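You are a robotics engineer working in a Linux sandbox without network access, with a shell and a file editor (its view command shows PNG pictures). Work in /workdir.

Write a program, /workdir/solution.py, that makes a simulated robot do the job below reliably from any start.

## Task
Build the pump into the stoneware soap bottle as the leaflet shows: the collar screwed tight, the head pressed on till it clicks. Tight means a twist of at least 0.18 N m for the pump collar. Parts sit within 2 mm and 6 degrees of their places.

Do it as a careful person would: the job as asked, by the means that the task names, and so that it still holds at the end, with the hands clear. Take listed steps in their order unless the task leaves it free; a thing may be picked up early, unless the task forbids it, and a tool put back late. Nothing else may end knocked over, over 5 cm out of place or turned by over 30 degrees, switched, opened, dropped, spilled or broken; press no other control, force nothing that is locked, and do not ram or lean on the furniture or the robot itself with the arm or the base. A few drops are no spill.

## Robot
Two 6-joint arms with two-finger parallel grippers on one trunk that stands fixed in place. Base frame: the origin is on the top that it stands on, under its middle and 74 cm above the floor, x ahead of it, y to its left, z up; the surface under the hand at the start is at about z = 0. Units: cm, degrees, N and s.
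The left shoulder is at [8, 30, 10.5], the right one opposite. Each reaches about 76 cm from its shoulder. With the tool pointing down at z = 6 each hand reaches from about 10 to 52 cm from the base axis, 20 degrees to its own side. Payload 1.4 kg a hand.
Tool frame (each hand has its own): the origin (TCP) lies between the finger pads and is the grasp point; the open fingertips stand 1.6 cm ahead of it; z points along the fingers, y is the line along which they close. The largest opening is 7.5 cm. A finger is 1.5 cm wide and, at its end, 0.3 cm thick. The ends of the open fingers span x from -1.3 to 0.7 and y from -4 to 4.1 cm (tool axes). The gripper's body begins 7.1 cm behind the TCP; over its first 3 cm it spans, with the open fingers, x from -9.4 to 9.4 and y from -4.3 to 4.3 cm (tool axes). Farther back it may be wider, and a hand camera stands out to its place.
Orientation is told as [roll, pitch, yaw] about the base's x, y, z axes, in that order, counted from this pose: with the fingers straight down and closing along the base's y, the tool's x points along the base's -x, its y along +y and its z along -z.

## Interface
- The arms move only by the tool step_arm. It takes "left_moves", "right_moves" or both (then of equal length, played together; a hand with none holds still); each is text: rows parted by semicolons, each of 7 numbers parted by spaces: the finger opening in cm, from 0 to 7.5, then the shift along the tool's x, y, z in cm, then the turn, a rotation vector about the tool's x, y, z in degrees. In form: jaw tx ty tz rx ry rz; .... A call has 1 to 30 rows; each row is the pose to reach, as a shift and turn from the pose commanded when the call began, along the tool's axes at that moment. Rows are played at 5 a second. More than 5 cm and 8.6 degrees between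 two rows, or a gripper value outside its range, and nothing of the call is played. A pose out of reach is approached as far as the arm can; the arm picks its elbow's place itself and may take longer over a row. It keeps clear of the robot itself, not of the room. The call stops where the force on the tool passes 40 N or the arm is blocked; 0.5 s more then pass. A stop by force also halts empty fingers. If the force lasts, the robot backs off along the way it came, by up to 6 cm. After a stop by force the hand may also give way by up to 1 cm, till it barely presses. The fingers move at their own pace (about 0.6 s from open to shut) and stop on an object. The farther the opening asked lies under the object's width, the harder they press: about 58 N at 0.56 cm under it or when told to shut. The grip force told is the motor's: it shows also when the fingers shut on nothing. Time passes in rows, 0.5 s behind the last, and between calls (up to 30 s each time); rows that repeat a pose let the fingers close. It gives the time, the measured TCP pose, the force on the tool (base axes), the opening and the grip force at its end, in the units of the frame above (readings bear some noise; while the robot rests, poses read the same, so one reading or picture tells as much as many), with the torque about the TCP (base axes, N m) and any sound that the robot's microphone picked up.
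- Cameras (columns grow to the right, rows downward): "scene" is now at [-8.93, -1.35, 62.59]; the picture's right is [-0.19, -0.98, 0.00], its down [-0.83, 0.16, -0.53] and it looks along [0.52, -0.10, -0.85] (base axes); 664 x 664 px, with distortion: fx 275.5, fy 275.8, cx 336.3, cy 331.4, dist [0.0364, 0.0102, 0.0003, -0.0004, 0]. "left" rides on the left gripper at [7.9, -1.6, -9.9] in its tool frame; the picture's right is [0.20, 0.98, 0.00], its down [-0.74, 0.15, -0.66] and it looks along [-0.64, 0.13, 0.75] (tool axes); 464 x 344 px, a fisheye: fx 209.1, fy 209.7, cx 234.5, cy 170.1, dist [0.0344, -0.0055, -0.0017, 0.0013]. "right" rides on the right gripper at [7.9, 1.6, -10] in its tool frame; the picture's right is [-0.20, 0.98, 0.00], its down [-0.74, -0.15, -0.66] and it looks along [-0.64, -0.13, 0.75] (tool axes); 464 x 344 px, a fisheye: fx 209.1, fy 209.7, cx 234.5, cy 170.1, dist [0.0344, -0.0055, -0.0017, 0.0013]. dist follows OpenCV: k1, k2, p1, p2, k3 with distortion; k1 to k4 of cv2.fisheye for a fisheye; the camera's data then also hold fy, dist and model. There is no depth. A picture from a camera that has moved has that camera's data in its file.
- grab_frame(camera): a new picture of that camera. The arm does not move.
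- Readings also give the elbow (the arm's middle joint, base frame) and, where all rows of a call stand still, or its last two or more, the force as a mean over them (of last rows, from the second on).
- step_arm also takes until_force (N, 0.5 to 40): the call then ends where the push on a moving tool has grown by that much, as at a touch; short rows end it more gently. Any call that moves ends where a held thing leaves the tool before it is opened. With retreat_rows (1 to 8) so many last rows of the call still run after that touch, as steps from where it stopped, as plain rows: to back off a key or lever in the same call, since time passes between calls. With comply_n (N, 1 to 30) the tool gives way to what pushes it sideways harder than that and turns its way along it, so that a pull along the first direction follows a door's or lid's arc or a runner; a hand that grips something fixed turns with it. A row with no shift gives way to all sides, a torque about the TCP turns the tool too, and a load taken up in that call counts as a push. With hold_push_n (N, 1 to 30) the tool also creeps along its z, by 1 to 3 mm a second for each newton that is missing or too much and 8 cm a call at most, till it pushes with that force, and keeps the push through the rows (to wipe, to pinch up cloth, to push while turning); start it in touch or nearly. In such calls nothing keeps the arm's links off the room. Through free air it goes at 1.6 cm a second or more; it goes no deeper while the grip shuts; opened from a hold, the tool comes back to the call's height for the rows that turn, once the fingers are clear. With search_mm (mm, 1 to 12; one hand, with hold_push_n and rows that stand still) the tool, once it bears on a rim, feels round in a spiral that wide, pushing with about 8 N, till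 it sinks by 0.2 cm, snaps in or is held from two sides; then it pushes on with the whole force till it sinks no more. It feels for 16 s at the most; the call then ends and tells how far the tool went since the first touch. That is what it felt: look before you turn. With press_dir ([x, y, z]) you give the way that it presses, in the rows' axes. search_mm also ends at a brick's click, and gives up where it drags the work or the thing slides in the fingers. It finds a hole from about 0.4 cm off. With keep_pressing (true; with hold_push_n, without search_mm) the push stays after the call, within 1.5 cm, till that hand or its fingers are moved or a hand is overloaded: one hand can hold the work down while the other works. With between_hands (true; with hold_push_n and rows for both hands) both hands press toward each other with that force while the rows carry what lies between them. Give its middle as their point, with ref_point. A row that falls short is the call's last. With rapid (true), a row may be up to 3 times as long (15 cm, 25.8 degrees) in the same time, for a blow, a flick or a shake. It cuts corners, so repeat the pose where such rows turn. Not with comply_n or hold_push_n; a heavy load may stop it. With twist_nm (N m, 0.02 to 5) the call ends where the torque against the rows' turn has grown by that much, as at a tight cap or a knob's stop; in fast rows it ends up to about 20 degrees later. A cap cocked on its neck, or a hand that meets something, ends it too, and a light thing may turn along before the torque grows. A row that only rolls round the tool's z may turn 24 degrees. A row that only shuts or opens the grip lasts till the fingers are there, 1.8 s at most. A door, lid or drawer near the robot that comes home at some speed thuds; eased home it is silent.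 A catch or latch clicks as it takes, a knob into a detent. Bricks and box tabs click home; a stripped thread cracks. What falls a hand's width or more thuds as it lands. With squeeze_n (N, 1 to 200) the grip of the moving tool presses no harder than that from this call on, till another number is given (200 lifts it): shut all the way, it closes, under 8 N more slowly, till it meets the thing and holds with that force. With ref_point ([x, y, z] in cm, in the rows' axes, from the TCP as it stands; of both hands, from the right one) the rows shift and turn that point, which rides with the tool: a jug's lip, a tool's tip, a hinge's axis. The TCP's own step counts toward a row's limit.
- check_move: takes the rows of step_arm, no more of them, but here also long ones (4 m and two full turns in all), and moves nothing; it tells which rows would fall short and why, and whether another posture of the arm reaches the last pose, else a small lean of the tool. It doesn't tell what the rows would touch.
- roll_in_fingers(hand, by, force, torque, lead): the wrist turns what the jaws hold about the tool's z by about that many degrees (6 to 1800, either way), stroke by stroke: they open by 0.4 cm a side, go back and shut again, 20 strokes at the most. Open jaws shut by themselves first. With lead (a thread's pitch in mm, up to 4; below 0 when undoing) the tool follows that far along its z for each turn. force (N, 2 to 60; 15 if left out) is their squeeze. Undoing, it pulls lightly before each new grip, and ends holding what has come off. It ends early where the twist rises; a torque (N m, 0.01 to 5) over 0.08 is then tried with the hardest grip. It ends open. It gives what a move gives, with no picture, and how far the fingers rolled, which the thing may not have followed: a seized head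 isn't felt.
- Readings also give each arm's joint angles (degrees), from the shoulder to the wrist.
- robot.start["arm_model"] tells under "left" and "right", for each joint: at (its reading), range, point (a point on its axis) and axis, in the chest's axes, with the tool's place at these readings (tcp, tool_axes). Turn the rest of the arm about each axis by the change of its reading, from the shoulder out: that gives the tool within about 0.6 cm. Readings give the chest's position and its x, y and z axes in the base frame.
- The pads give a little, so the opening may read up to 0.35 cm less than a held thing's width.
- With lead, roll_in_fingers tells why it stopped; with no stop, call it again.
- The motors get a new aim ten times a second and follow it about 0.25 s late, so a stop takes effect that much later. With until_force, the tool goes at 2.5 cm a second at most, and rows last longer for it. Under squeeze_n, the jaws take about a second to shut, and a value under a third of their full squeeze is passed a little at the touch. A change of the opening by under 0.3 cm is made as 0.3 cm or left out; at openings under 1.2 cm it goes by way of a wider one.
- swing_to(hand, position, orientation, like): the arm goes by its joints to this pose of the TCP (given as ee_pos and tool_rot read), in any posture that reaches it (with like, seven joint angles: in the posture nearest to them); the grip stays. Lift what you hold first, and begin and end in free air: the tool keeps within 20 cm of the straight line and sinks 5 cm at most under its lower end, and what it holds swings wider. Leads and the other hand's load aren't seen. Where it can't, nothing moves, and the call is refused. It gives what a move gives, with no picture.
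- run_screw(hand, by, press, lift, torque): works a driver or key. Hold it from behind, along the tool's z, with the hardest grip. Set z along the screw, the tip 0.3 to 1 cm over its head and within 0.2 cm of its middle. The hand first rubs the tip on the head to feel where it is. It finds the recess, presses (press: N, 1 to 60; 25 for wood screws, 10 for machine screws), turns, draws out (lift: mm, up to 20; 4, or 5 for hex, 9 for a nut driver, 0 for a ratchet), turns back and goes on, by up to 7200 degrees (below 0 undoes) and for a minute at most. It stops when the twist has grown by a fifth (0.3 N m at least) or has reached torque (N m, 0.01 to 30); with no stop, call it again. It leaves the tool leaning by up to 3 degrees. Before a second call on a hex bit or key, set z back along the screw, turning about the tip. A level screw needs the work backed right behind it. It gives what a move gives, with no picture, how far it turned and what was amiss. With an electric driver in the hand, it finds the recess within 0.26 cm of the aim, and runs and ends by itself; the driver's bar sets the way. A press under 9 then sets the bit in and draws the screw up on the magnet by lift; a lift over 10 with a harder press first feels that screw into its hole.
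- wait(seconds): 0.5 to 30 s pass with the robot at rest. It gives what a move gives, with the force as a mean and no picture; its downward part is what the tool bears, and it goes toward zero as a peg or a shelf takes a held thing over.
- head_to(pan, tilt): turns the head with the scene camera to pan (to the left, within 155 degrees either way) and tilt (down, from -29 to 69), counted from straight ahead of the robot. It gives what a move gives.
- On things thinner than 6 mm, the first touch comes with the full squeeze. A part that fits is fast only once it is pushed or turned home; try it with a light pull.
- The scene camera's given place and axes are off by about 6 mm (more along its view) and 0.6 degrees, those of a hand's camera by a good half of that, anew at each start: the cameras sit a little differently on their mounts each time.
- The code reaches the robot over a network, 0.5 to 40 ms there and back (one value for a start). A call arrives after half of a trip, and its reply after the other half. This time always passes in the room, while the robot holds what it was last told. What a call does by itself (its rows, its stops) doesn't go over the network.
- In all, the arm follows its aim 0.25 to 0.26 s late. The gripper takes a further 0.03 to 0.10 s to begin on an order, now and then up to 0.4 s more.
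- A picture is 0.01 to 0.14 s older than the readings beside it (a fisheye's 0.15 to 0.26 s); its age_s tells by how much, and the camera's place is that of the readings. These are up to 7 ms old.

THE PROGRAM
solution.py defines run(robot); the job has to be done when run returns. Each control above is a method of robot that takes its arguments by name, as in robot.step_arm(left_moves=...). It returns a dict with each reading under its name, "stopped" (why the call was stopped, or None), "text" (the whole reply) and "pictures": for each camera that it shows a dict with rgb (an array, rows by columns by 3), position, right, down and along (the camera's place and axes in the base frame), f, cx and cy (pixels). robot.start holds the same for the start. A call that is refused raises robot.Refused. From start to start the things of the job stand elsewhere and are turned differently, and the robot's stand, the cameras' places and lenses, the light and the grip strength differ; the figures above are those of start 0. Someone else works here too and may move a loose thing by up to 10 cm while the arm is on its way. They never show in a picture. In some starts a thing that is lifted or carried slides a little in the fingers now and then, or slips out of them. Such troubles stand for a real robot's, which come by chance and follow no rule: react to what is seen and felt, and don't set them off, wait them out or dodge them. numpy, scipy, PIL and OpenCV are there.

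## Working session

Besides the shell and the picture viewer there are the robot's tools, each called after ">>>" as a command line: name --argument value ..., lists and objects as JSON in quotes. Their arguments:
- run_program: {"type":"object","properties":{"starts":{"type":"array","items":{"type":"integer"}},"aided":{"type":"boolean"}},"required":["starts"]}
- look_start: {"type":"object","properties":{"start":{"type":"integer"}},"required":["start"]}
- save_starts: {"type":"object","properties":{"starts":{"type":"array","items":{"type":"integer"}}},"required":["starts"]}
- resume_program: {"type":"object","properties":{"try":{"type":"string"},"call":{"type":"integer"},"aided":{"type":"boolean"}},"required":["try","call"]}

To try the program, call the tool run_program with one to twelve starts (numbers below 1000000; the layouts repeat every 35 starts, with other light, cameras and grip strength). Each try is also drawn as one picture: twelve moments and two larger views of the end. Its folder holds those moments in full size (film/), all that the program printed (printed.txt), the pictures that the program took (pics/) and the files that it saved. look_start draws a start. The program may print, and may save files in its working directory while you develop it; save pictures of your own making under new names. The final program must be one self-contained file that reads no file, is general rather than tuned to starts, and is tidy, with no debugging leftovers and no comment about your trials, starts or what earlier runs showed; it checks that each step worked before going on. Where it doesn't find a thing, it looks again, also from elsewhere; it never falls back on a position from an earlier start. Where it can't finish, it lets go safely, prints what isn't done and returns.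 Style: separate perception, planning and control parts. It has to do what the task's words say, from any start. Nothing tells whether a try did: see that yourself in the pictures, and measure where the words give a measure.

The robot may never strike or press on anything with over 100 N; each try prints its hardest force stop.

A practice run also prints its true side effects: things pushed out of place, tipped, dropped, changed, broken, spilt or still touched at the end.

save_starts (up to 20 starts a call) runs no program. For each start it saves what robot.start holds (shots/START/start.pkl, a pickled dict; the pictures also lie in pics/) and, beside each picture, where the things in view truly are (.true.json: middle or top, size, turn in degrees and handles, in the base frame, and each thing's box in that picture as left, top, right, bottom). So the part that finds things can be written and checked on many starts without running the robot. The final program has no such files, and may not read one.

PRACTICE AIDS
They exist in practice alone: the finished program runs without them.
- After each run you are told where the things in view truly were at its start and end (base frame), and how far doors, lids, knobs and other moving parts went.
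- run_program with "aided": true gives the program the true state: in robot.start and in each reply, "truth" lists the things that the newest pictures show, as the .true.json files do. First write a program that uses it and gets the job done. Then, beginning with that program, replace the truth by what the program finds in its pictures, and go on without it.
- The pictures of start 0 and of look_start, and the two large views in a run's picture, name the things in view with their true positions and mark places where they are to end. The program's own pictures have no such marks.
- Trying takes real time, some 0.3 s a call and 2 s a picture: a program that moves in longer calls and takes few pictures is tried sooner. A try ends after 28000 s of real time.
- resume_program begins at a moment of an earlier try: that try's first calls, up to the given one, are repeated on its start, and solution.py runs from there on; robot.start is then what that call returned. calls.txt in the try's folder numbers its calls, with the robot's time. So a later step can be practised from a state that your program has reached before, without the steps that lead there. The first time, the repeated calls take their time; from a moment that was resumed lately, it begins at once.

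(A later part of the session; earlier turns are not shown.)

>>> run_program --starts '[2,3,15,21,33,19]' --aided true

```text
start 2: the program ran to its end; ended at 194 s after 76 calls; force stops 0; side effects: none; picture: runs/013_start2/film.png
truly, at the start (base frame, cm): stoneware bottle middle [35.9, 0.1, 6.4], turned -110.0 degrees; neck gasket middle [27.5, 4.5, 2.3], turned -90.0 degrees; pump barrel middle [43.4, 17.4, 1.5], turned 101.0 degrees; valve ball middle [27.0, -11.0, 2.9], turned -90.0 degrees; pump spring middle [24.8, 8.7, 2.3], turned -130.0 degrees; pump piston middle [35.0, -13.7, 3.0], turned 125.0 degrees; pump collar middle [49.7, 5.7, 1.9], turned 85.0 degrees; pump head middle [27.3, -25.9, 1.1], turned 75.0 degrees; blue work board middle [33.0, -3.0, 2.4], turned -90.0 degrees; salts carton middle [54.5, 55.5, 1.0], turned -175.0 degrees; soap pump leaflet middle [63.6, -2.9, 13.3], turned -86.0 degrees; lavender soap middle [54.0, 63.5, 1.1], turned 175.0 degrees; nail brush middle [66.0, 55.5, 1.1], turned 170.0 degrees; gift box leaflet middle [35.1, 70.0, 13.3], turned 90.0 degrees; balm tin middle [65.5, 63.5, 1.0], turned 90.0 degrees
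truly, at the end (base frame, cm): stoneware bottle middle [10.0, -2.8, 2.9], turned -174.0 degrees; neck gasket middle [27.1, 4.4, 2.2], turned -93.0 degrees; pump barrel middle [43.4, 17.4, 1.5], turned 99.0 degrees; valve ball middle [27.0, -11.0, 2.9], turned -90.0 degrees; pump spring middle [24.8, 8.7, 2.3], turned -130.0 degrees; pump piston middle [35.0, -13.7, 3.0], turned 125.0 degrees; pump collar middle [49.7, 5.7, 1.9], turned 85.0 degrees; pump head middle [27.3, -25.9, 1.1], turned 75.0 degrees; blue work board middle [33.0, -3.0, 2.4], turned -90.0 degrees; gift box leaflet middle [35.1, 70.0, 13.3], turned 90.0 degrees; salts carton middle [54.5, 55.5, 1.0], turned -175.0 degrees
board [33.73 -2.75  0.  ] -0.1327295979856012 0.9387755102040817 {'name': 'blue work board', 'centre': [33.0, -3.0, 2.4], 'size': [40.0, 28.0, 4.8], 'yaw': -90.0, 'tilt': 0, 'foot_top_z': [0.0, 4.8]}
left planned 8 1.2310502529144287
left [-0.27 -0.61  0.59 -1.33 -0.21 -0.53] [-0.15 -0.13 -0.19 -0.36  0.34  0.21] 157 0.97
left [ 0.21 -0.15  0.13  0.35 -0.15  0.06] [-0.04  0.06  0.02 -0.25  0.21  0.04] 119 0.91
left [ 0.03 -0.17 -0.05 -0.23  0.34 -0.36] [-0.07 -0.06 -0.04 -0.04 -0.03  0.11] 91 0.97
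left [-0.5  -0.41  0.38 -0.    0.18 -0.22] [-0.08 -0.07  0.02  0.02  0.    0.04] 0 0.00
left [ 0.09  0.28 -0.08  0.09  0.   -0.1 ] [-0.04 -0.08  0.05 -0.09 -0.02 -0.03] 110 0.97
left [ 0.26  0.09  0.17  0.34 -0.01  0.05] [-0.09 -0.14  0.01 -0.1   0.04 -0.19] 91 0.85
left [-0.04  0.34 -0.12  0.41  0.03 -0.31] [-0.07 -0.1   0.04 -0.13 -0.13 -0.04] 79 0.77
left [-0.29  0.4   0.14  0.01 -0.28 -0.46] [-0.05 -0.03 -0.01  0.31  0.05  0.03] 84 0.77
[0.43 0.77 0.83 0.84 0.71 0.7 ] [-0.89  0.77 -0.28 -0.06 -0.23 -0.43  0.22  0.2  -0.1  -0.11 -0.32  0.07 -0.19 -0.4  -0.86 -3.71  0.69 -0.2   0.    0.03  0.05  0.2   0.15  0.2   0.17  0.14  0.09  0.08  0.2   0.19]
right planned 8 1.0933599472045898
right [ 0.81  0.2   0.5  -0.64  1.6   1.11] [-0.26 -0.17 -0.83  0.58  1.6  -0.25] 112 0.92
right [ 0.04 -0.09 -0.2   0.18  0.19  0.68] [-0.14  0.17 -0.13  0.01 -0.53  0.18] 102 0.97
right [ 0.11 -0.24 -0.01  0.16 -0.09 -0.34] [-0.21  0.07 -0.09  0.17 -0.64  0.12] 126 0.91
right [ 0.17  0.08  0.47  0.08 -0.1  -0.14] [-0.15  0.01  0.02  0.15  0.    0.12] 103 0.91
right [-0.41 -1.14 -0.28  3.35  0.9  -0.94] [-0.06 -0.    0.06  0.14 -0.1   0.02] 65 0.94
right [ 0.34  0.24  0.57 -0.03 -0.03  0.05] [-0.1   0.04 -0.1  -0.22 -0.18  0.03] 107 0.96
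right [-0.11 -0.62  0.26  0.15 -0.38  0.1 ] [-0.02  0.04  0.11  0.12 -0.12 -0.11] 74 0.96
right [ 0.13 -0.49  0.06  0.53 -0.46 -0.24] [-0.16  0.17 -0.1  -0.06 -0.12  0.1 ] 97 0.97
[0.41 0.79 0.88 0.78 0.75 0.71] [-1.21 -0.04 -0.09 -0.51 -0.68 -0.29 -0.22  0.26 -0.01  0.13 -0.15  0.22 -0.13 -0.05 -0.09 -4.66  0.93  5.45  0.    0.03 -0.01  0.18  0.21  0.2   0.16  0.15  0.1   0.12  0.24  0.29]
real 152 s cpu 10 s, 76 calls, 36 pictures

start 3: the program ran to its end; ended at 179 s after 76 calls; force stops 0; side effects: none; picture: runs/013_start3/film.png
truly, at the start (base frame, cm): stoneware bottle middle [30.5, -13.8, 6.4], turned -137.0 degrees; neck gasket middle [22.5, -1.1, 2.3], turned -91.0 degrees; pump barrel middle [19.5, 8.3, 2.3], turned 153.0 degrees; valve ball middle [21.8, -16.6, 2.9], turned -91.0 degrees; pump spring middle [40.2, 3.3, 2.3], turned 56.0 degrees; pump piston middle [27.3, 1.7, 3.0], turned -179.0 degrees; pump collar middle [12.1, -2.4, 2.0], turned 164.0 degrees; pump head middle [45.5, -9.7, 1.1], turned -9.0 degrees; salts carton middle [49.5, 50.5, 1.0], turned -175.0 degrees; blue work board middle [27.9, -8.7, 2.4], turned -91.0 degrees; soap pump leaflet middle [56.2, -3.2, 13.3], turned -88.0 degrees; nail brush middle [61.0, 50.5, 1.1], turned 170.0 degrees; lavender soap middle [49.0, 58.5, 1.1], turned 175.0 degrees; gift box leaflet middle [30.1, 65.0, 13.3], turned 90.0 degrees; balm tin middle [60.5, 58.5, 1.0], turned 90.0 degrees; upper deck middle [13.5, 60.0, 1.0], turned -90.0 degrees
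truly, at the end (base frame, cm): stoneware bottle middle [30.5, -13.8, 6.4], turned -137.0 degrees; neck gasket middle [22.5, -1.1, 2.3], turned -91.0 degrees; pump barrel middle [19.5, 8.3, 2.3], turned 153.0 degrees; valve ball middle [21.8, -16.6, 2.9], turned -91.0 degrees; pump spring middle [40.2, 3.3, 2.3], turned 56.0 degrees; pump piston middle [27.3, 1.7, 3.0], turned -179.0 degrees; pump collar middle [12.1, -2.4, 2.0], turned 164.0 degrees; pump head middle [45.5, -9.7, 1.1], turned -9.0 degrees; blue work board middle [27.9, -8.7, 2.4], turned -91.0 degrees; salts carton middle [49.5, 50.5, 1.0], turned -175.0 degrees; gift box leaflet middle [30.1, 65.0, 13.3], turned 90.0 degrees; upper deck middle [13.5, 60.0, 1.0], turned -90.0 degrees; lavender soap middle [49.0, 58.5, 1.1], turned 175.0 degrees; soap pump leaflet middle [56.2, -3.2, 13.3], turned -88.0 degrees; nail brush middle [61.0, 50.5, 1.1], turned 170.0 degrees
board [29.19 -8.67  0.  ] -0.5305352935477432 0.8971428571428571 {'name': 'blue work board', 'centre': [27.9, -8.7, 2.4], 'size': [40.0, 28.0, 4.8], 'yaw': -91.0, 'tilt': 0, 'foot_top_z': [0.0, 4.8]}
left planned 8 2.1445422172546387
left [-0.05 -0.61  0.13 -0.32 -0.94  0.74] [ 0.46  0.55 -0.39 -0.83  0.82 -0.34] 145 0.77
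left [ 0.1   0.41 -0.05 -0.06 -0.23  0.72] [ 0.37 -0.26 -0.31  0.    0.74  0.12] 121 0.90
left [-0.24  0.12  0.48  0.4  -0.18 -0.7 ] [ 0.09  0.3   0.    0.58 -0.31 -0.12] 127 0.88
left [ 0.36  0.43  0.17 -0.26 -0.34  0.49] [-0.31  0.14 -0.22  0.48  0.18 -0.48] 153 0.70
left [ 0.12 -0.32  0.16  0.72  0.01 -0.02] [ 0.02 -0.02 -0.    0.46  0.18  0.25] 142 0.90
left [ 0.29 -0.7   0.77 -0.46  0.18 -0.07] [ 0.08  0.04  0.09 -0.01  0.13  0.1 ] 93 0.96
left [-0.18 -0.4   0.73 -0.21  0.19 -0.1 ] [ 0.04  0.04 -0.01  0.02  0.15  0.05] 69 0.69
left [ 0.16 -1.25  2.18  0.25  0.15  0.21] [ 0.21  0.02  0.12  0.04 -0.24 -0.04] 94 0.86
[0.35 0.84 0.87 0.78 0.81 0.65] [ 0.38  0.45 -0.28  0.12 -1.06  0.51  0.14 -0.55  0.22 -0.5  -0.17  0.04  0.22  1.01 -1.   -1.1  -1.19 -0.79  0.   -0.02  0.06  0.49  0.19  0.22  0.2   0.17  0.09  0.22  0.2   0.41]
right planned 8 1.249917984008789
right [ 0.05  0.85 -0.53 -0.26  0.49 -0.53] [ 0.39  0.2  -0.29  0.65  0.55  0.07] 139 0.92
right [-0.   -0.52  0.21  0.27  0.24 -0.42] [ 0.08  0.1  -0.02 -0.13  0.32  0.05] 78 0.95
right [-0.14 -0.09 -0.54  0.77  0.36 -0.51] [-0.   -0.08 -0.07  0.03 -0.27 -0.05] 83 0.94
right [-0.37  0.21 -0.16 -0.32  0.11 -0.33] [-0.03 -0.06 -0.01 -0.35 -0.05  0.05] 44 0.91
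right [-0.01  0.49 -0.46  0.95  0.07 -0.26] [ 0.23  0.05  0.01 -0.61 -0.09 -0.06] 124 0.69
right [ 0.11  0.41  0.04 -0.25 -0.17  0.16] [ 0.02  0.07 -0.03 -0.29  0.28 -0.04] 143 0.88
right [ 0.17 -0.09 -0.56  0.24 -0.09  0.23] [ 0.18  0.03 -0.06  0.32  0.32 -0.06] 124 0.75
right [ 0.39  0.04  0.2  -0.4  -0.08  0.27] [ 0.03  0.15 -0.03  0.08  0.15  0.09] 87 0.90
[0.36 0.83 0.98 0.84 0.72 0.53] [ 0.31  0.03  0.03 -0.17 -0.28  0.11 -0.6   0.02  0.3  -0.24 -0.33 -0.05  0.05  0.11 -0.44 -2.62  0.12 -2.48  0.    0.05  0.03  0.34  0.22  0.2   0.11  0.15  0.09  0.18  0.17  0.23]
real 141 s cpu 10 s, 76 calls, 36 pictures

start 15: the program ran to its end; ended at 173 s after 74 calls; force stops 0; side effects: none; picture: runs/013_start15/film.png
truly, at the start (base frame, cm): stoneware bottle middle [34.1, 2.4, 6.4], turned -30.0 degrees; neck gasket middle [27.8, 14.4, 2.3], turned -94.0 degrees; pump barrel middle [42.0, -5.6, 2.2], turned -2.0 degrees; pump spring middle [16.4, 13.0, 0.7], turned -82.0 degrees; pump piston middle [34.5, 17.1, 3.0], turned -122.0 degrees; pump collar middle [21.5, -14.6, 2.0], turned 53.0 degrees; pump head middle [21.8, 23.5, 2.3], turned -135.0 degrees; blue work board middle [32.7, 6.6, 2.4], turned -94.0 degrees; soap pump leaflet middle [60.5, 1.0, 13.3], turned -87.0 degrees; salts carton middle [54.5, 65.5, 1.0], turned -175.0 degrees
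truly, at the end (base frame, cm): stoneware bottle middle [34.1, 2.4, 6.4], turned -30.0 degrees; neck gasket middle [27.8, 14.4, 2.3], turned -94.0 degrees; pump barrel middle [42.0, -5.6, 2.2], turned -2.0 degrees; valve ball middle [26.2, -1.0, 2.9], turned -94.0 degrees; pump spring middle [16.4, 13.0, 0.7], turned -82.0 degrees; pump piston middle [34.5, 17.1, 3.0], turned -122.0 degrees; pump collar middle [21.5, -14.6, 2.0], turned 53.0 degrees; pump head middle [21.8, 23.5, 2.3], turned -135.0 degrees; blue work board middle [32.7, 6.6, 2.4], turned -94.0 degrees
board [33.14  7.16 -0.  ] -3.789732623442775 0.9763313609467456 {'name': 'blue work board', 'centre': [32.7, 6.6, 2.4], 'size': [40.0, 28.0, 4.8], 'yaw': -94.0, 'tilt': 0, 'foot_top_z': [0.0, 4.8]}
left planned 8 2.141951322555542
left [ 0.02  0.26 -0.08 -2.75 -1.73 -0.12] [ 0.06  0.21 -0.97 -1.2   1.62  0.27] 111 0.95
left [ 0.04 -0.46  0.27  0.43 -0.17  0.37] [-0.02  0.07  0.1  -0.27 -0.41 -0.13] 74 0.69
left [ 0.29 -0.41  0.71 -0.33 -0.12  0.24] [ 0.03  0.01  0.    0.04  0.07 -0.12] 68 0.59
left [-0.06 -0.23  0.6  -0.17  0.01  0.8 ] [-0.04  0.12  0.02 -0.35 -0.01 -0.49] 159 0.95
left [ 0.39  0.46 -0.21 -0.04  0.12  0.39] [ 0.09  0.   -0.08  0.08 -0.13 -0.08] 100 0.95
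left [0.51 0.4  0.03 0.06 0.01 0.7 ] [-0.01  0.03 -0.   -0.14  0.01 -0.17] 118 0.92
left [ 0.19 -0.3   0.3   0.17  0.2  -0.05] [-0.03 -0.06 -0.08  0.04 -0.04 -0.1 ] 113 0.91
left [-0.11 -0.83  0.2   0.16  0.62 -0.35] [-0.03 -0.08 -0.29  0.07  0.16 -0.03] 97 0.91
[0.37 0.6  0.87 0.76 0.84 0.81] [-2.53  0.79  0.04  0.29  0.07 -0.18 -0.28  0.54  0.21 -0.36  0.04 -0.18 -0.08 -0.4  -0.76 -6.23 -0.15  0.83  0.   -0.    0.05  0.17  0.22  0.2   0.02  0.14  0.09  0.09  0.22  0.28]
right planned 8 1.1482346057891846
right [ 0.29  0.79  0.41 -0.94 -0.33  0.64] [ 0.4   0.58 -0.88  0.18  0.07  0.16] 99 0.86
right [ 0.25  0.27  0.9  -1.09  1.43 -0.52] [ 0.46  0.03 -0.51  0.82  2.36 -0.  ] 132 0.86
right [ 0.27  0.3  -0.65  0.41 -0.76  0.59] [ 0.24  0.24 -0.13 -0.46  0.26 -0.  ] 65 0.96
right [ 0.15  0.05 -0.4   0.36 -0.43  0.28] [ 0.02  0.06  0.11  0.02 -0.12 -0.24] 47 0.94
right [ 0.06 -0.21 -0.1   0.28 -0.47  0.41] [-0.17  0.09 -0.04 -0.24 -0.32  0.  ] 108 0.95
right [-0.18  0.02  0.21  0.51 -0.3  -0.11] [-0.19 -0.02 -0.24 -0.48 -0.61 -0.18] 116 0.82
right [-0.16 -0.06  0.4   0.07 -0.07  0.19] [ 0.   -0.   -0.08  0.22 -0.11 -0.14] 76 0.42
right [ 0.48 -0.25  0.09 -1.13  0.04 -0.39] [-0.06 -0.01  0.01 -0.04 -0.1  -0.17] 73 0.75
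[0.39 0.79 0.88 0.82 0.74 0.65] [ 0.56 -0.32  0.28 -0.06 -0.77 -0.14 -0.3  -0.22 -0.2   0.05 -0.45 -0.02 -0.06  1.5  -0.03 -0.35  1.81  3.07  0.   -0.04  0.02  0.36  0.19  0.18  0.17  0.18  0.1   0.16  0.16  0.35]
real 138 s cpu 11 s, 74 calls, 36 pictures

start 21: the program ran to its end; ended at 158 s after 69 calls; force stops 0; side effects: none; picture: runs/013_start21/film.png
truly, at the start (base frame, cm): stoneware bottle middle [35.8, -5.2, 6.4], turned 74.0 degrees; neck gasket middle [26.7, 6.4, 2.3], turned -90.0 degrees; pump barrel middle [44.1, -6.9, 2.2], turned -48.0 degrees; valve ball middle [26.2, -9.1, 2.9], turned -90.0 degrees; pump spring middle [45.3, 0.1, 2.3], turned 113.0 degrees; pump piston middle [32.3, 7.6, 3.0], turned 157.0 degrees; pump collar middle [45.4, -15.8, 2.7], turned 178.0 degrees; pump head middle [16.4, -16.2, 1.4], turned -87.0 degrees; salts carton middle [54.5, 55.5, 1.0], turned -175.0 degrees; blue work board middle [32.2, -1.2, 2.4], turned -90.0 degrees; soap pump leaflet middle [65.2, -7.8, 13.3], turned -89.0 degrees; lavender soap middle [54.0, 63.5, 1.1], turned 175.0 degrees; nail brush middle [66.0, 55.5, 1.1], turned 170.0 degrees; gift box leaflet middle [35.1, 70.0, 13.3], turned 90.0 degrees; upper deck middle [18.5, 65.0, 1.0], turned -90.0 degrees; boat funnel middle [9.5, 58.5, 2.2], turned -90.0 degrees
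truly, at the end (base frame, cm): stoneware bottle middle [45.7, -1.9, 6.5], turned 24.0 degrees; neck gasket middle [26.7, 6.4, 2.3], turned -90.0 degrees; pump barrel middle [44.6, -7.4, 2.2], turned -51.0 degrees; valve ball middle [26.2, -9.1, 2.9], turned -90.0 degrees; pump spring middle [47.0, 0.6, 0.7], turned 179.0 degrees; pump piston middle [32.3, 7.6, 3.0], turned 157.0 degrees; pump collar middle [45.4, -15.8, 2.7], turned 178.0 degrees; pump head middle [16.4, -16.2, 1.4], turned -87.0 degrees; blue work board middle [32.2, -1.2, 2.4], turned -90.0 degrees; upper deck middle [18.5, 65.0, 1.0], turned -90.0 degrees; gift box leaflet middle [35.1, 70.0, 13.3], turned 90.0 degrees; salts carton middle [54.5, 55.5, 1.0], turned -175.0 degrees
board [33.77 -1.45  0.  ] 0.3126138970629665 0.8603351955307262 {'name': 'blue work board', 'centre': [32.2, -1.2, 2.4], 'size': [40.0, 28.0, 4.8], 'yaw': -90.0, 'tilt': 0, 'foot_top_z': [0.0, 4.8]}
left planned 8 1.147838830947876
left [ 0.09  1.02  0.18 -0.91  0.01 -0.02] [ 0.98 -0.24 -0.57 -0.23  0.54 -0.36] 122 0.82
left [ 0.52 -0.41  0.67 -0.42  0.04  0.78] [0.17 0.33 0.14 0.12 0.41 0.03] 130 0.66
left [-0.24 -0.34  0.73 -0.06 -0.23 -0.32] [ 0.   -0.13 -0.11 -0.09 -0.09  0.05] 131 0.87
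left [-0.33  0.87 -0.04  0.68 -0.07 -0.39] [ 0.1  -0.16 -0.18  0.38  0.17  0.14] 153 0.68
left [ 0.03  0.12  0.31 -0.58 -0.11  0.13] [-0.14 -0.05 -0.06  0.19  0.2   0.18] 110 0.81
left [ 0.17 -0.09 -0.32  0.65  0.12 -0.05] [ 0.12 -0.06 -0.14  0.2  -0.24  0.29] 138 0.89
left [ 0.06  0.   -0.38  0.36  0.11 -0.09] [ 0.02 -0.16 -0.23 -0.03 -0.01  0.05] 100 0.92
left [-0.21 -0.24  0.5   0.02  0.27 -0.17] [ 0.17 -0.01 -0.06  0.08 -0.13  0.28] 134 0.86
[0.39 0.83 0.97 0.79 0.69 0.7 ] [ 2.4  -0.17 -0.2  -0.04 -0.72  0.96  0.06 -0.04 -0.13 -0.08 -0.14  0.14  0.43  1.09 -0.48  2.77 -2.02  0.82  0.   -0.    0.01  0.34  0.25  0.19  0.13  0.17  0.09  0.2   0.19  0.17]
right planned 8 1.267606496810913
right [ 1.    0.99 -0.89  0.72  0.56  0.94] [ 0.84  0.16 -0.48 -0.04  0.58  0.03] 63 0.67
right [-0.2   0.21  0.22 -1.05  0.22 -0.48] [ 0.07 -0.03 -0.08  0.55  0.18  0.41] 103 0.81
right [ 0.02  0.37  0.87 -0.34  0.03 -0.63] [0.09 0.19 0.05 0.54 0.13 0.2 ] 46 0.94
right [ 0.19 -0.49  0.72 -0.9   0.08 -0.12] [-0.01  0.17 -0.04  0.39 -0.24  0.13] 72 0.77
right [ 0.05 -0.11  0.26 -0.43 -0.08  0.23] [ 0.17  0.09  0.   -0.02  0.05  0.13] 154 0.91
right [ 0.61 -0.63  0.41 -0.19 -0.23  0.08] [0.05 0.11 0.06 0.02 0.02 0.09] 95 0.90
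right [-0.06  0.91 -0.07 -0.15  0.18 -0.19] [-0.03  0.08 -0.19 -0.34  0.12  0.29] 117 0.82
right [ 0.26 -0.12  0.08  0.15  0.33  0.15] [-0.1   0.07 -0.03  0.1  -0.05  0.2 ] 119 0.66
[0.32 0.79 0.88 0.82 0.66 0.68] [ 1.96 -0.66 -0.06  0.14 -0.95  0.59  0.17 -0.13 -0.33  0.1   0.04  0.05  0.26  0.75  0.19 -0.08 -1.11  0.14  0.    0.   -0.01  0.19  0.06  0.2   0.11  0.17  0.1   0.16  0.17  0.3 ]
real 142 s cpu 9 s, 69 calls, 34 pictures

start 33: the program ran to its end; ended at 171 s after 74 calls; force stops 0; side effects: none; picture: runs/013_start33/film.png
truly, at the start (base frame, cm): stoneware bottle middle [35.4, 2.7, 6.4], turned -164.0 degrees; neck gasket middle [21.7, 9.5, 2.3], turned -92.0 degrees; pump barrel middle [25.5, 19.2, 2.3], turned 154.0 degrees; valve ball middle [20.8, -6.0, 2.9], turned -92.0 degrees; pump spring middle [15.6, 8.7, 2.3], turned 43.0 degrees; pump piston middle [31.8, 10.4, 3.0], turned -96.0 degrees; pump collar middle [37.8, -18.3, 2.7], turned -38.0 degrees; pump head middle [18.8, -22.9, 0.8], turned -14.0 degrees; blue work board middle [27.0, 1.9, 2.4], turned -92.0 degrees; soap pump leaflet middle [58.1, 1.4, 13.3], turned -91.0 degrees; salts carton middle [49.5, 60.5, 1.0], turned -175.0 degrees; nail brush middle [61.0, 60.5, 1.1], turned 170.0 degrees; lavender soap middle [49.0, 68.5, 1.1], turned 175.0 degrees
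truly, at the end (base frame, cm): stoneware bottle middle [35.4, 2.7, 6.4], turned -164.0 degrees; neck gasket middle [21.7, 9.5, 2.3], turned -92.0 degrees; pump barrel middle [25.5, 19.2, 2.3], turned 154.0 degrees; valve ball middle [20.8, -6.0, 2.9], turned -92.0 degrees; pump spring middle [15.6, 8.7, 2.3], turned 43.0 degrees; pump piston middle [31.8, 10.4, 3.0], turned -96.0 degrees; pump collar middle [37.8, -18.3, 2.7], turned -38.0 degrees; pump head middle [18.8, -22.9, 0.8], turned -14.0 degrees; blue work board middle [27.0, 1.9, 2.4], turned -92.0 degrees; salts carton middle [49.5, 60.5, 1.0], turned -175.0 degrees; soap pump leaflet middle [58.1, 1.4, 13.3], turned -91.0 degrees
board [28.74  1.96  0.  ] -1.310068568323324 0.8703703703703703 {'name': 'blue work board', 'centre': [27.0, 1.9, 2.4], 'size': [40.0, 28.0, 4.8], 'yaw': -92.0, 'tilt': 0, 'foot_top_z': [0.0, 4.8]}
left planned 8 2.0512890815734863
left [-0.18  0.5  -0.02  0.99 -0.93  0.45] [ 1.32  0.23  0.07  0.19  1.45 -0.29] 170 0.87
left [ 0.19 -0.25 -0.85  1.   -0.26  0.91] [ 0.23  0.23 -0.04 -0.57 -0.39  0.1 ] 113 0.91
left [ 0.05 -0.31 -0.16 -0.52  0.08  0.13] [-0.03 -0.06  0.04 -0.08 -0.01 -0.06] 97 0.96
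left [-0.39 -0.27  0.55 -0.96  0.37 -0.69] [-0.01 -0.13 -0.03 -0.12  0.04 -0.1 ] 50 0.92
left [-0.22  0.18 -0.45  0.5   0.14 -0.17] [ 0.17 -0.04  0.05  0.05 -0.16 -0.  ] 98 0.83
left [-0.24  0.02  0.15  0.28 -0.18 -0.41] [ 0.04 -0.06 -0.07 -0.13 -0.19  0.04] 119 0.57
left [-0.12 -0.6   0.21 -0.15 -0.31  0.1 ] [ 0.15  0.03  0.12  0.06 -0.02 -0.09] 74 0.92
left [0.44 0.17 0.2  0.23 0.16 0.75] [ 0.03 -0.   -0.02 -0.01  0.02 -0.13] 8 0.73
[0.45 0.7  0.78 0.63 0.84 0.75] [ 1.61  0.2  -0.48  0.21 -0.62  0.44 -0.36  0.42  0.13  0.12 -0.17 -0.13  0.19 -0.16 -0.49  0.46 -1.68  2.02  0.    0.03 -0.02  0.28  0.21  0.2   0.15  0.15  0.09  0.13  0.15  0.23]
right planned 8 1.2076549530029297
right [ 0.05 -0.22  0.53  1.05  0.72  0.17] [ 0.68 -0.29  0.05 -0.09  0.93 -0.36] 70 0.68
right [ 0.1   0.41  0.31 -0.42 -0.07  0.05] [ 0.56  0.37 -0.68  0.43  0.26  0.16] 81 0.87
right [ 0.23 -0.53 -0.18  0.38 -0.16  0.56] [-0.61 -0.    0.27  0.51 -0.26 -0.17] 86 0.94
right [-0.29  0.1   1.23 -1.39  0.05 -0.32] [-0.19 -0.14  0.01 -0.17  0.02 -0.05] 76 0.75
right [ 0.05 -0.2   0.07  0.17  0.01  0.17] [-0.22  0.   -0.15  0.08 -0.22  0.06] 137 0.86
right [-0.26  0.4   0.43 -0.75 -0.14 -0.34] [ 0.09 -0.08 -0.16 -0.2   0.19 -0.01] 62 0.95
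right [-0.16  0.04  0.36 -0.13 -0.35 -0.33] [ 0.05 -0.   -0.24 -0.15 -0.27 -0.17] 127 0.94
right [-0.9   0.16  0.35 -0.25  0.   -0.24] [ 0.16 -0.17 -0.12  0.45  0.24 -0.23] 83 0.88
[0.42 0.74 0.87 0.78 0.82 0.62] [ 0.85 -0.23 -0.1  -0.02 -1.02  0.05  0.41  0.38 -0.95 -0.03  0.01 -0.19  0.02  0.58 -0.8  -2.06  1.02 -0.66  0.    0.02  0.05  0.4   0.3   0.19  0.2   0.16  0.09  0.15  0.19  0.23]
real 135 s cpu 9 s, 74 calls, 36 pictures

start 19: the program ran to its end; ended at 191 s after 79 calls; force stops 0; side effects: none; picture: runs/013_start19/film.png
truly, at the start (base frame, cm): stoneware bottle middle [34.8, 3.8, 6.4], turned -102.0 degrees; neck gasket middle [27.6, 19.5, 2.3], turned -100.0 degrees; pump barrel middle [40.3, -2.4, 2.2], turned 32.0 degrees; valve ball middle [24.5, 4.3, 2.9], turned -100.0 degrees; pump spring middle [37.0, 25.3, 2.3], turned 136.0 degrees; pump piston middle [28.7, 0.6, 3.0], turned 105.0 degrees; pump collar middle [43.7, 12.0, 2.7], turned 126.0 degrees; pump head middle [20.4, 26.3, 1.3], turned 114.0 degrees; blue work board middle [31.8, 11.2, 2.4], turned -100.0 degrees; soap pump leaflet middle [64.0, 2.5, 13.3], turned -81.0 degrees; salts carton middle [54.5, 65.5, 1.0], turned -175.0 degrees
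truly, at the end (base frame, cm): stoneware bottle middle [34.8, 3.8, 6.4], turned -102.0 degrees; neck gasket middle [27.6, 19.5, 2.3], turned -100.0 degrees; pump barrel middle [40.3, -2.4, 2.2], turned 32.0 degrees; valve ball middle [24.5, 4.3, 2.9], turned -100.0 degrees; pump spring middle [37.0, 25.3, 2.3], turned 136.0 degrees; pump piston middle [28.7, 0.6, 3.0], turned 105.0 degrees; pump collar middle [43.7, 12.0, 2.7], turned 126.0 degrees; pump head middle [20.4, 26.3, 1.3], turned 114.0 degrees; blue work board middle [31.8, 11.2, 2.4], turned -100.0 degrees; boat funnel middle [9.5, 68.5, 2.2], turned -90.0 degrees
board [32.93 11.11 -0.  ] -9.54896212065053 0.8514285714285714 {'name': 'blue work board', 'centre': [31.8, 11.2, 2.4], 'size': [40.0, 28.0, 4.8], 'yaw': -100.0, 'tilt': 0, 'foot_top_z': [0.0, 4.8]}
left planned 8 1.1158251762390137
left [ 0.02 -0.35  0.22  0.77 -0.22 -0.72] [-0.05  0.23  0.08  0.2   0.18  0.29] 126 0.91
left [ 0.11 -0.26  0.17 -0.02 -0.05 -0.22] [ 0.15 -0.    0.09 -0.03 -0.11  0.09] 119 0.66
left [-0.03  0.43 -0.63  1.64 -0.22 -0.04] [ 0.17  0.11  0.03 -0.28 -0.17 -0.02] 107 0.78
left [-0.61 -0.42  0.47  0.56  0.15 -0.84] [ 0.08  0.06  0.01  0.17 -0.05  0.12] 128 0.85
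left [-0.32  0.4  -0.2  -0.29 -0.23  0.14] [ 0.08  0.01 -0.16  0.18  0.24 -0.18] 142 0.79
left [ 0.67  0.51 -0.22  0.39  0.11  0.44] [ 0.16  0.03 -0.07 -0.04  0.31  0.22] 54 0.72
left [ 0.13 -0.07 -0.15  0.25  0.01  0.14] [0.12 0.02 0.   0.16 0.18 0.14] 122 0.98
left [-0.09  0.61  0.3  -0.29 -0.05 -0.43] [0.06 0.03 0.02 0.01 0.03 0.1 ] 91 0.87
[0.35 0.77 0.83 0.66 0.75 0.76] [ 3.18 -0.18 -0.64  0.06 -0.99 -0.14  0.64  0.13 -0.2  -0.2  -0.05 -0.04 -0.06  0.55 -0.52  5.19  1.04 -2.2   0.    0.02  0.07  0.38  0.1   0.2   0.1   0.16  0.09  0.11  0.16  0.35]
right planned 8 1.3102059364318848
right [-0.05  1.05 -0.8   1.1  -0.21 -1.09] [ 1.35 -0.01 -0.43  0.43  0.34  0.58] 79 0.94
right [ 0.47 -0.95 -0.5   1.02 -0.34  0.69] [-0.07 -0.08  0.15  0.08 -0.08 -0.06] 141 0.93
right [-0.16 -0.64 -0.07  0.11 -0.07 -0.17] [ 0.1  -0.01  0.11  0.13 -0.08 -0.03] 57 0.95
right [-0.05  0.3  -1.92  0.71 -0.18 -0.17] [ 0.16  0.04  0.01 -0.1   0.14  0.06] 63 0.76
right [-0.09  1.19 -0.7   0.45  0.37 -0.06] [ 0.03  0.02 -0.04 -0.03 -0.02  0.08] 107 0.90
right [-0.09 -0.22  0.59 -0.14  0.35 -0.22] [ 0.13 -0.06 -0.08  0.09 -0.17  0.06] 125 0.80
right [-0.35  0.08 -0.83  0.87  0.34 -0.52] [ 0.17 -0.04  0.02 -0.06  0.    0.04] 136 0.71
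right [-0.02  0.53 -0.08  0.09 -0.1  -0.05] [ 0.15 -0.    0.02 -0.11  0.06  0.06] 127 0.86
[0.38 0.81 0.82 0.93 0.69 0.61] [ 2.11 -0.05 -0.18  0.   -0.93  0.21  0.35  0.46 -0.86  0.12 -0.01 -0.1   0.09  0.53 -0.08  2.4  -1.37 -0.31  0.    0.    0.03  0.43  0.21  0.19  0.13  0.16  0.1   0.15  0.16  0.23]
real 147 s cpu 10 s, 79 calls, 36 pictures
```

```bash
cd /workdir; tail -qn1 runs/013*/printed.txt
```

```text
real 138 s cpu 11 s, 74 calls, 36 pictures
real 147 s cpu 10 s, 79 calls, 36 pictures
real 152 s cpu 10 s, 76 calls, 36 pictures
real 142 s cpu 9 s, 69 calls, 34 pictures
real 141 s cpu 10 s, 76 calls, 36 pictures
real 135 s cpu 9 s, 74 calls, 36 pictures
```

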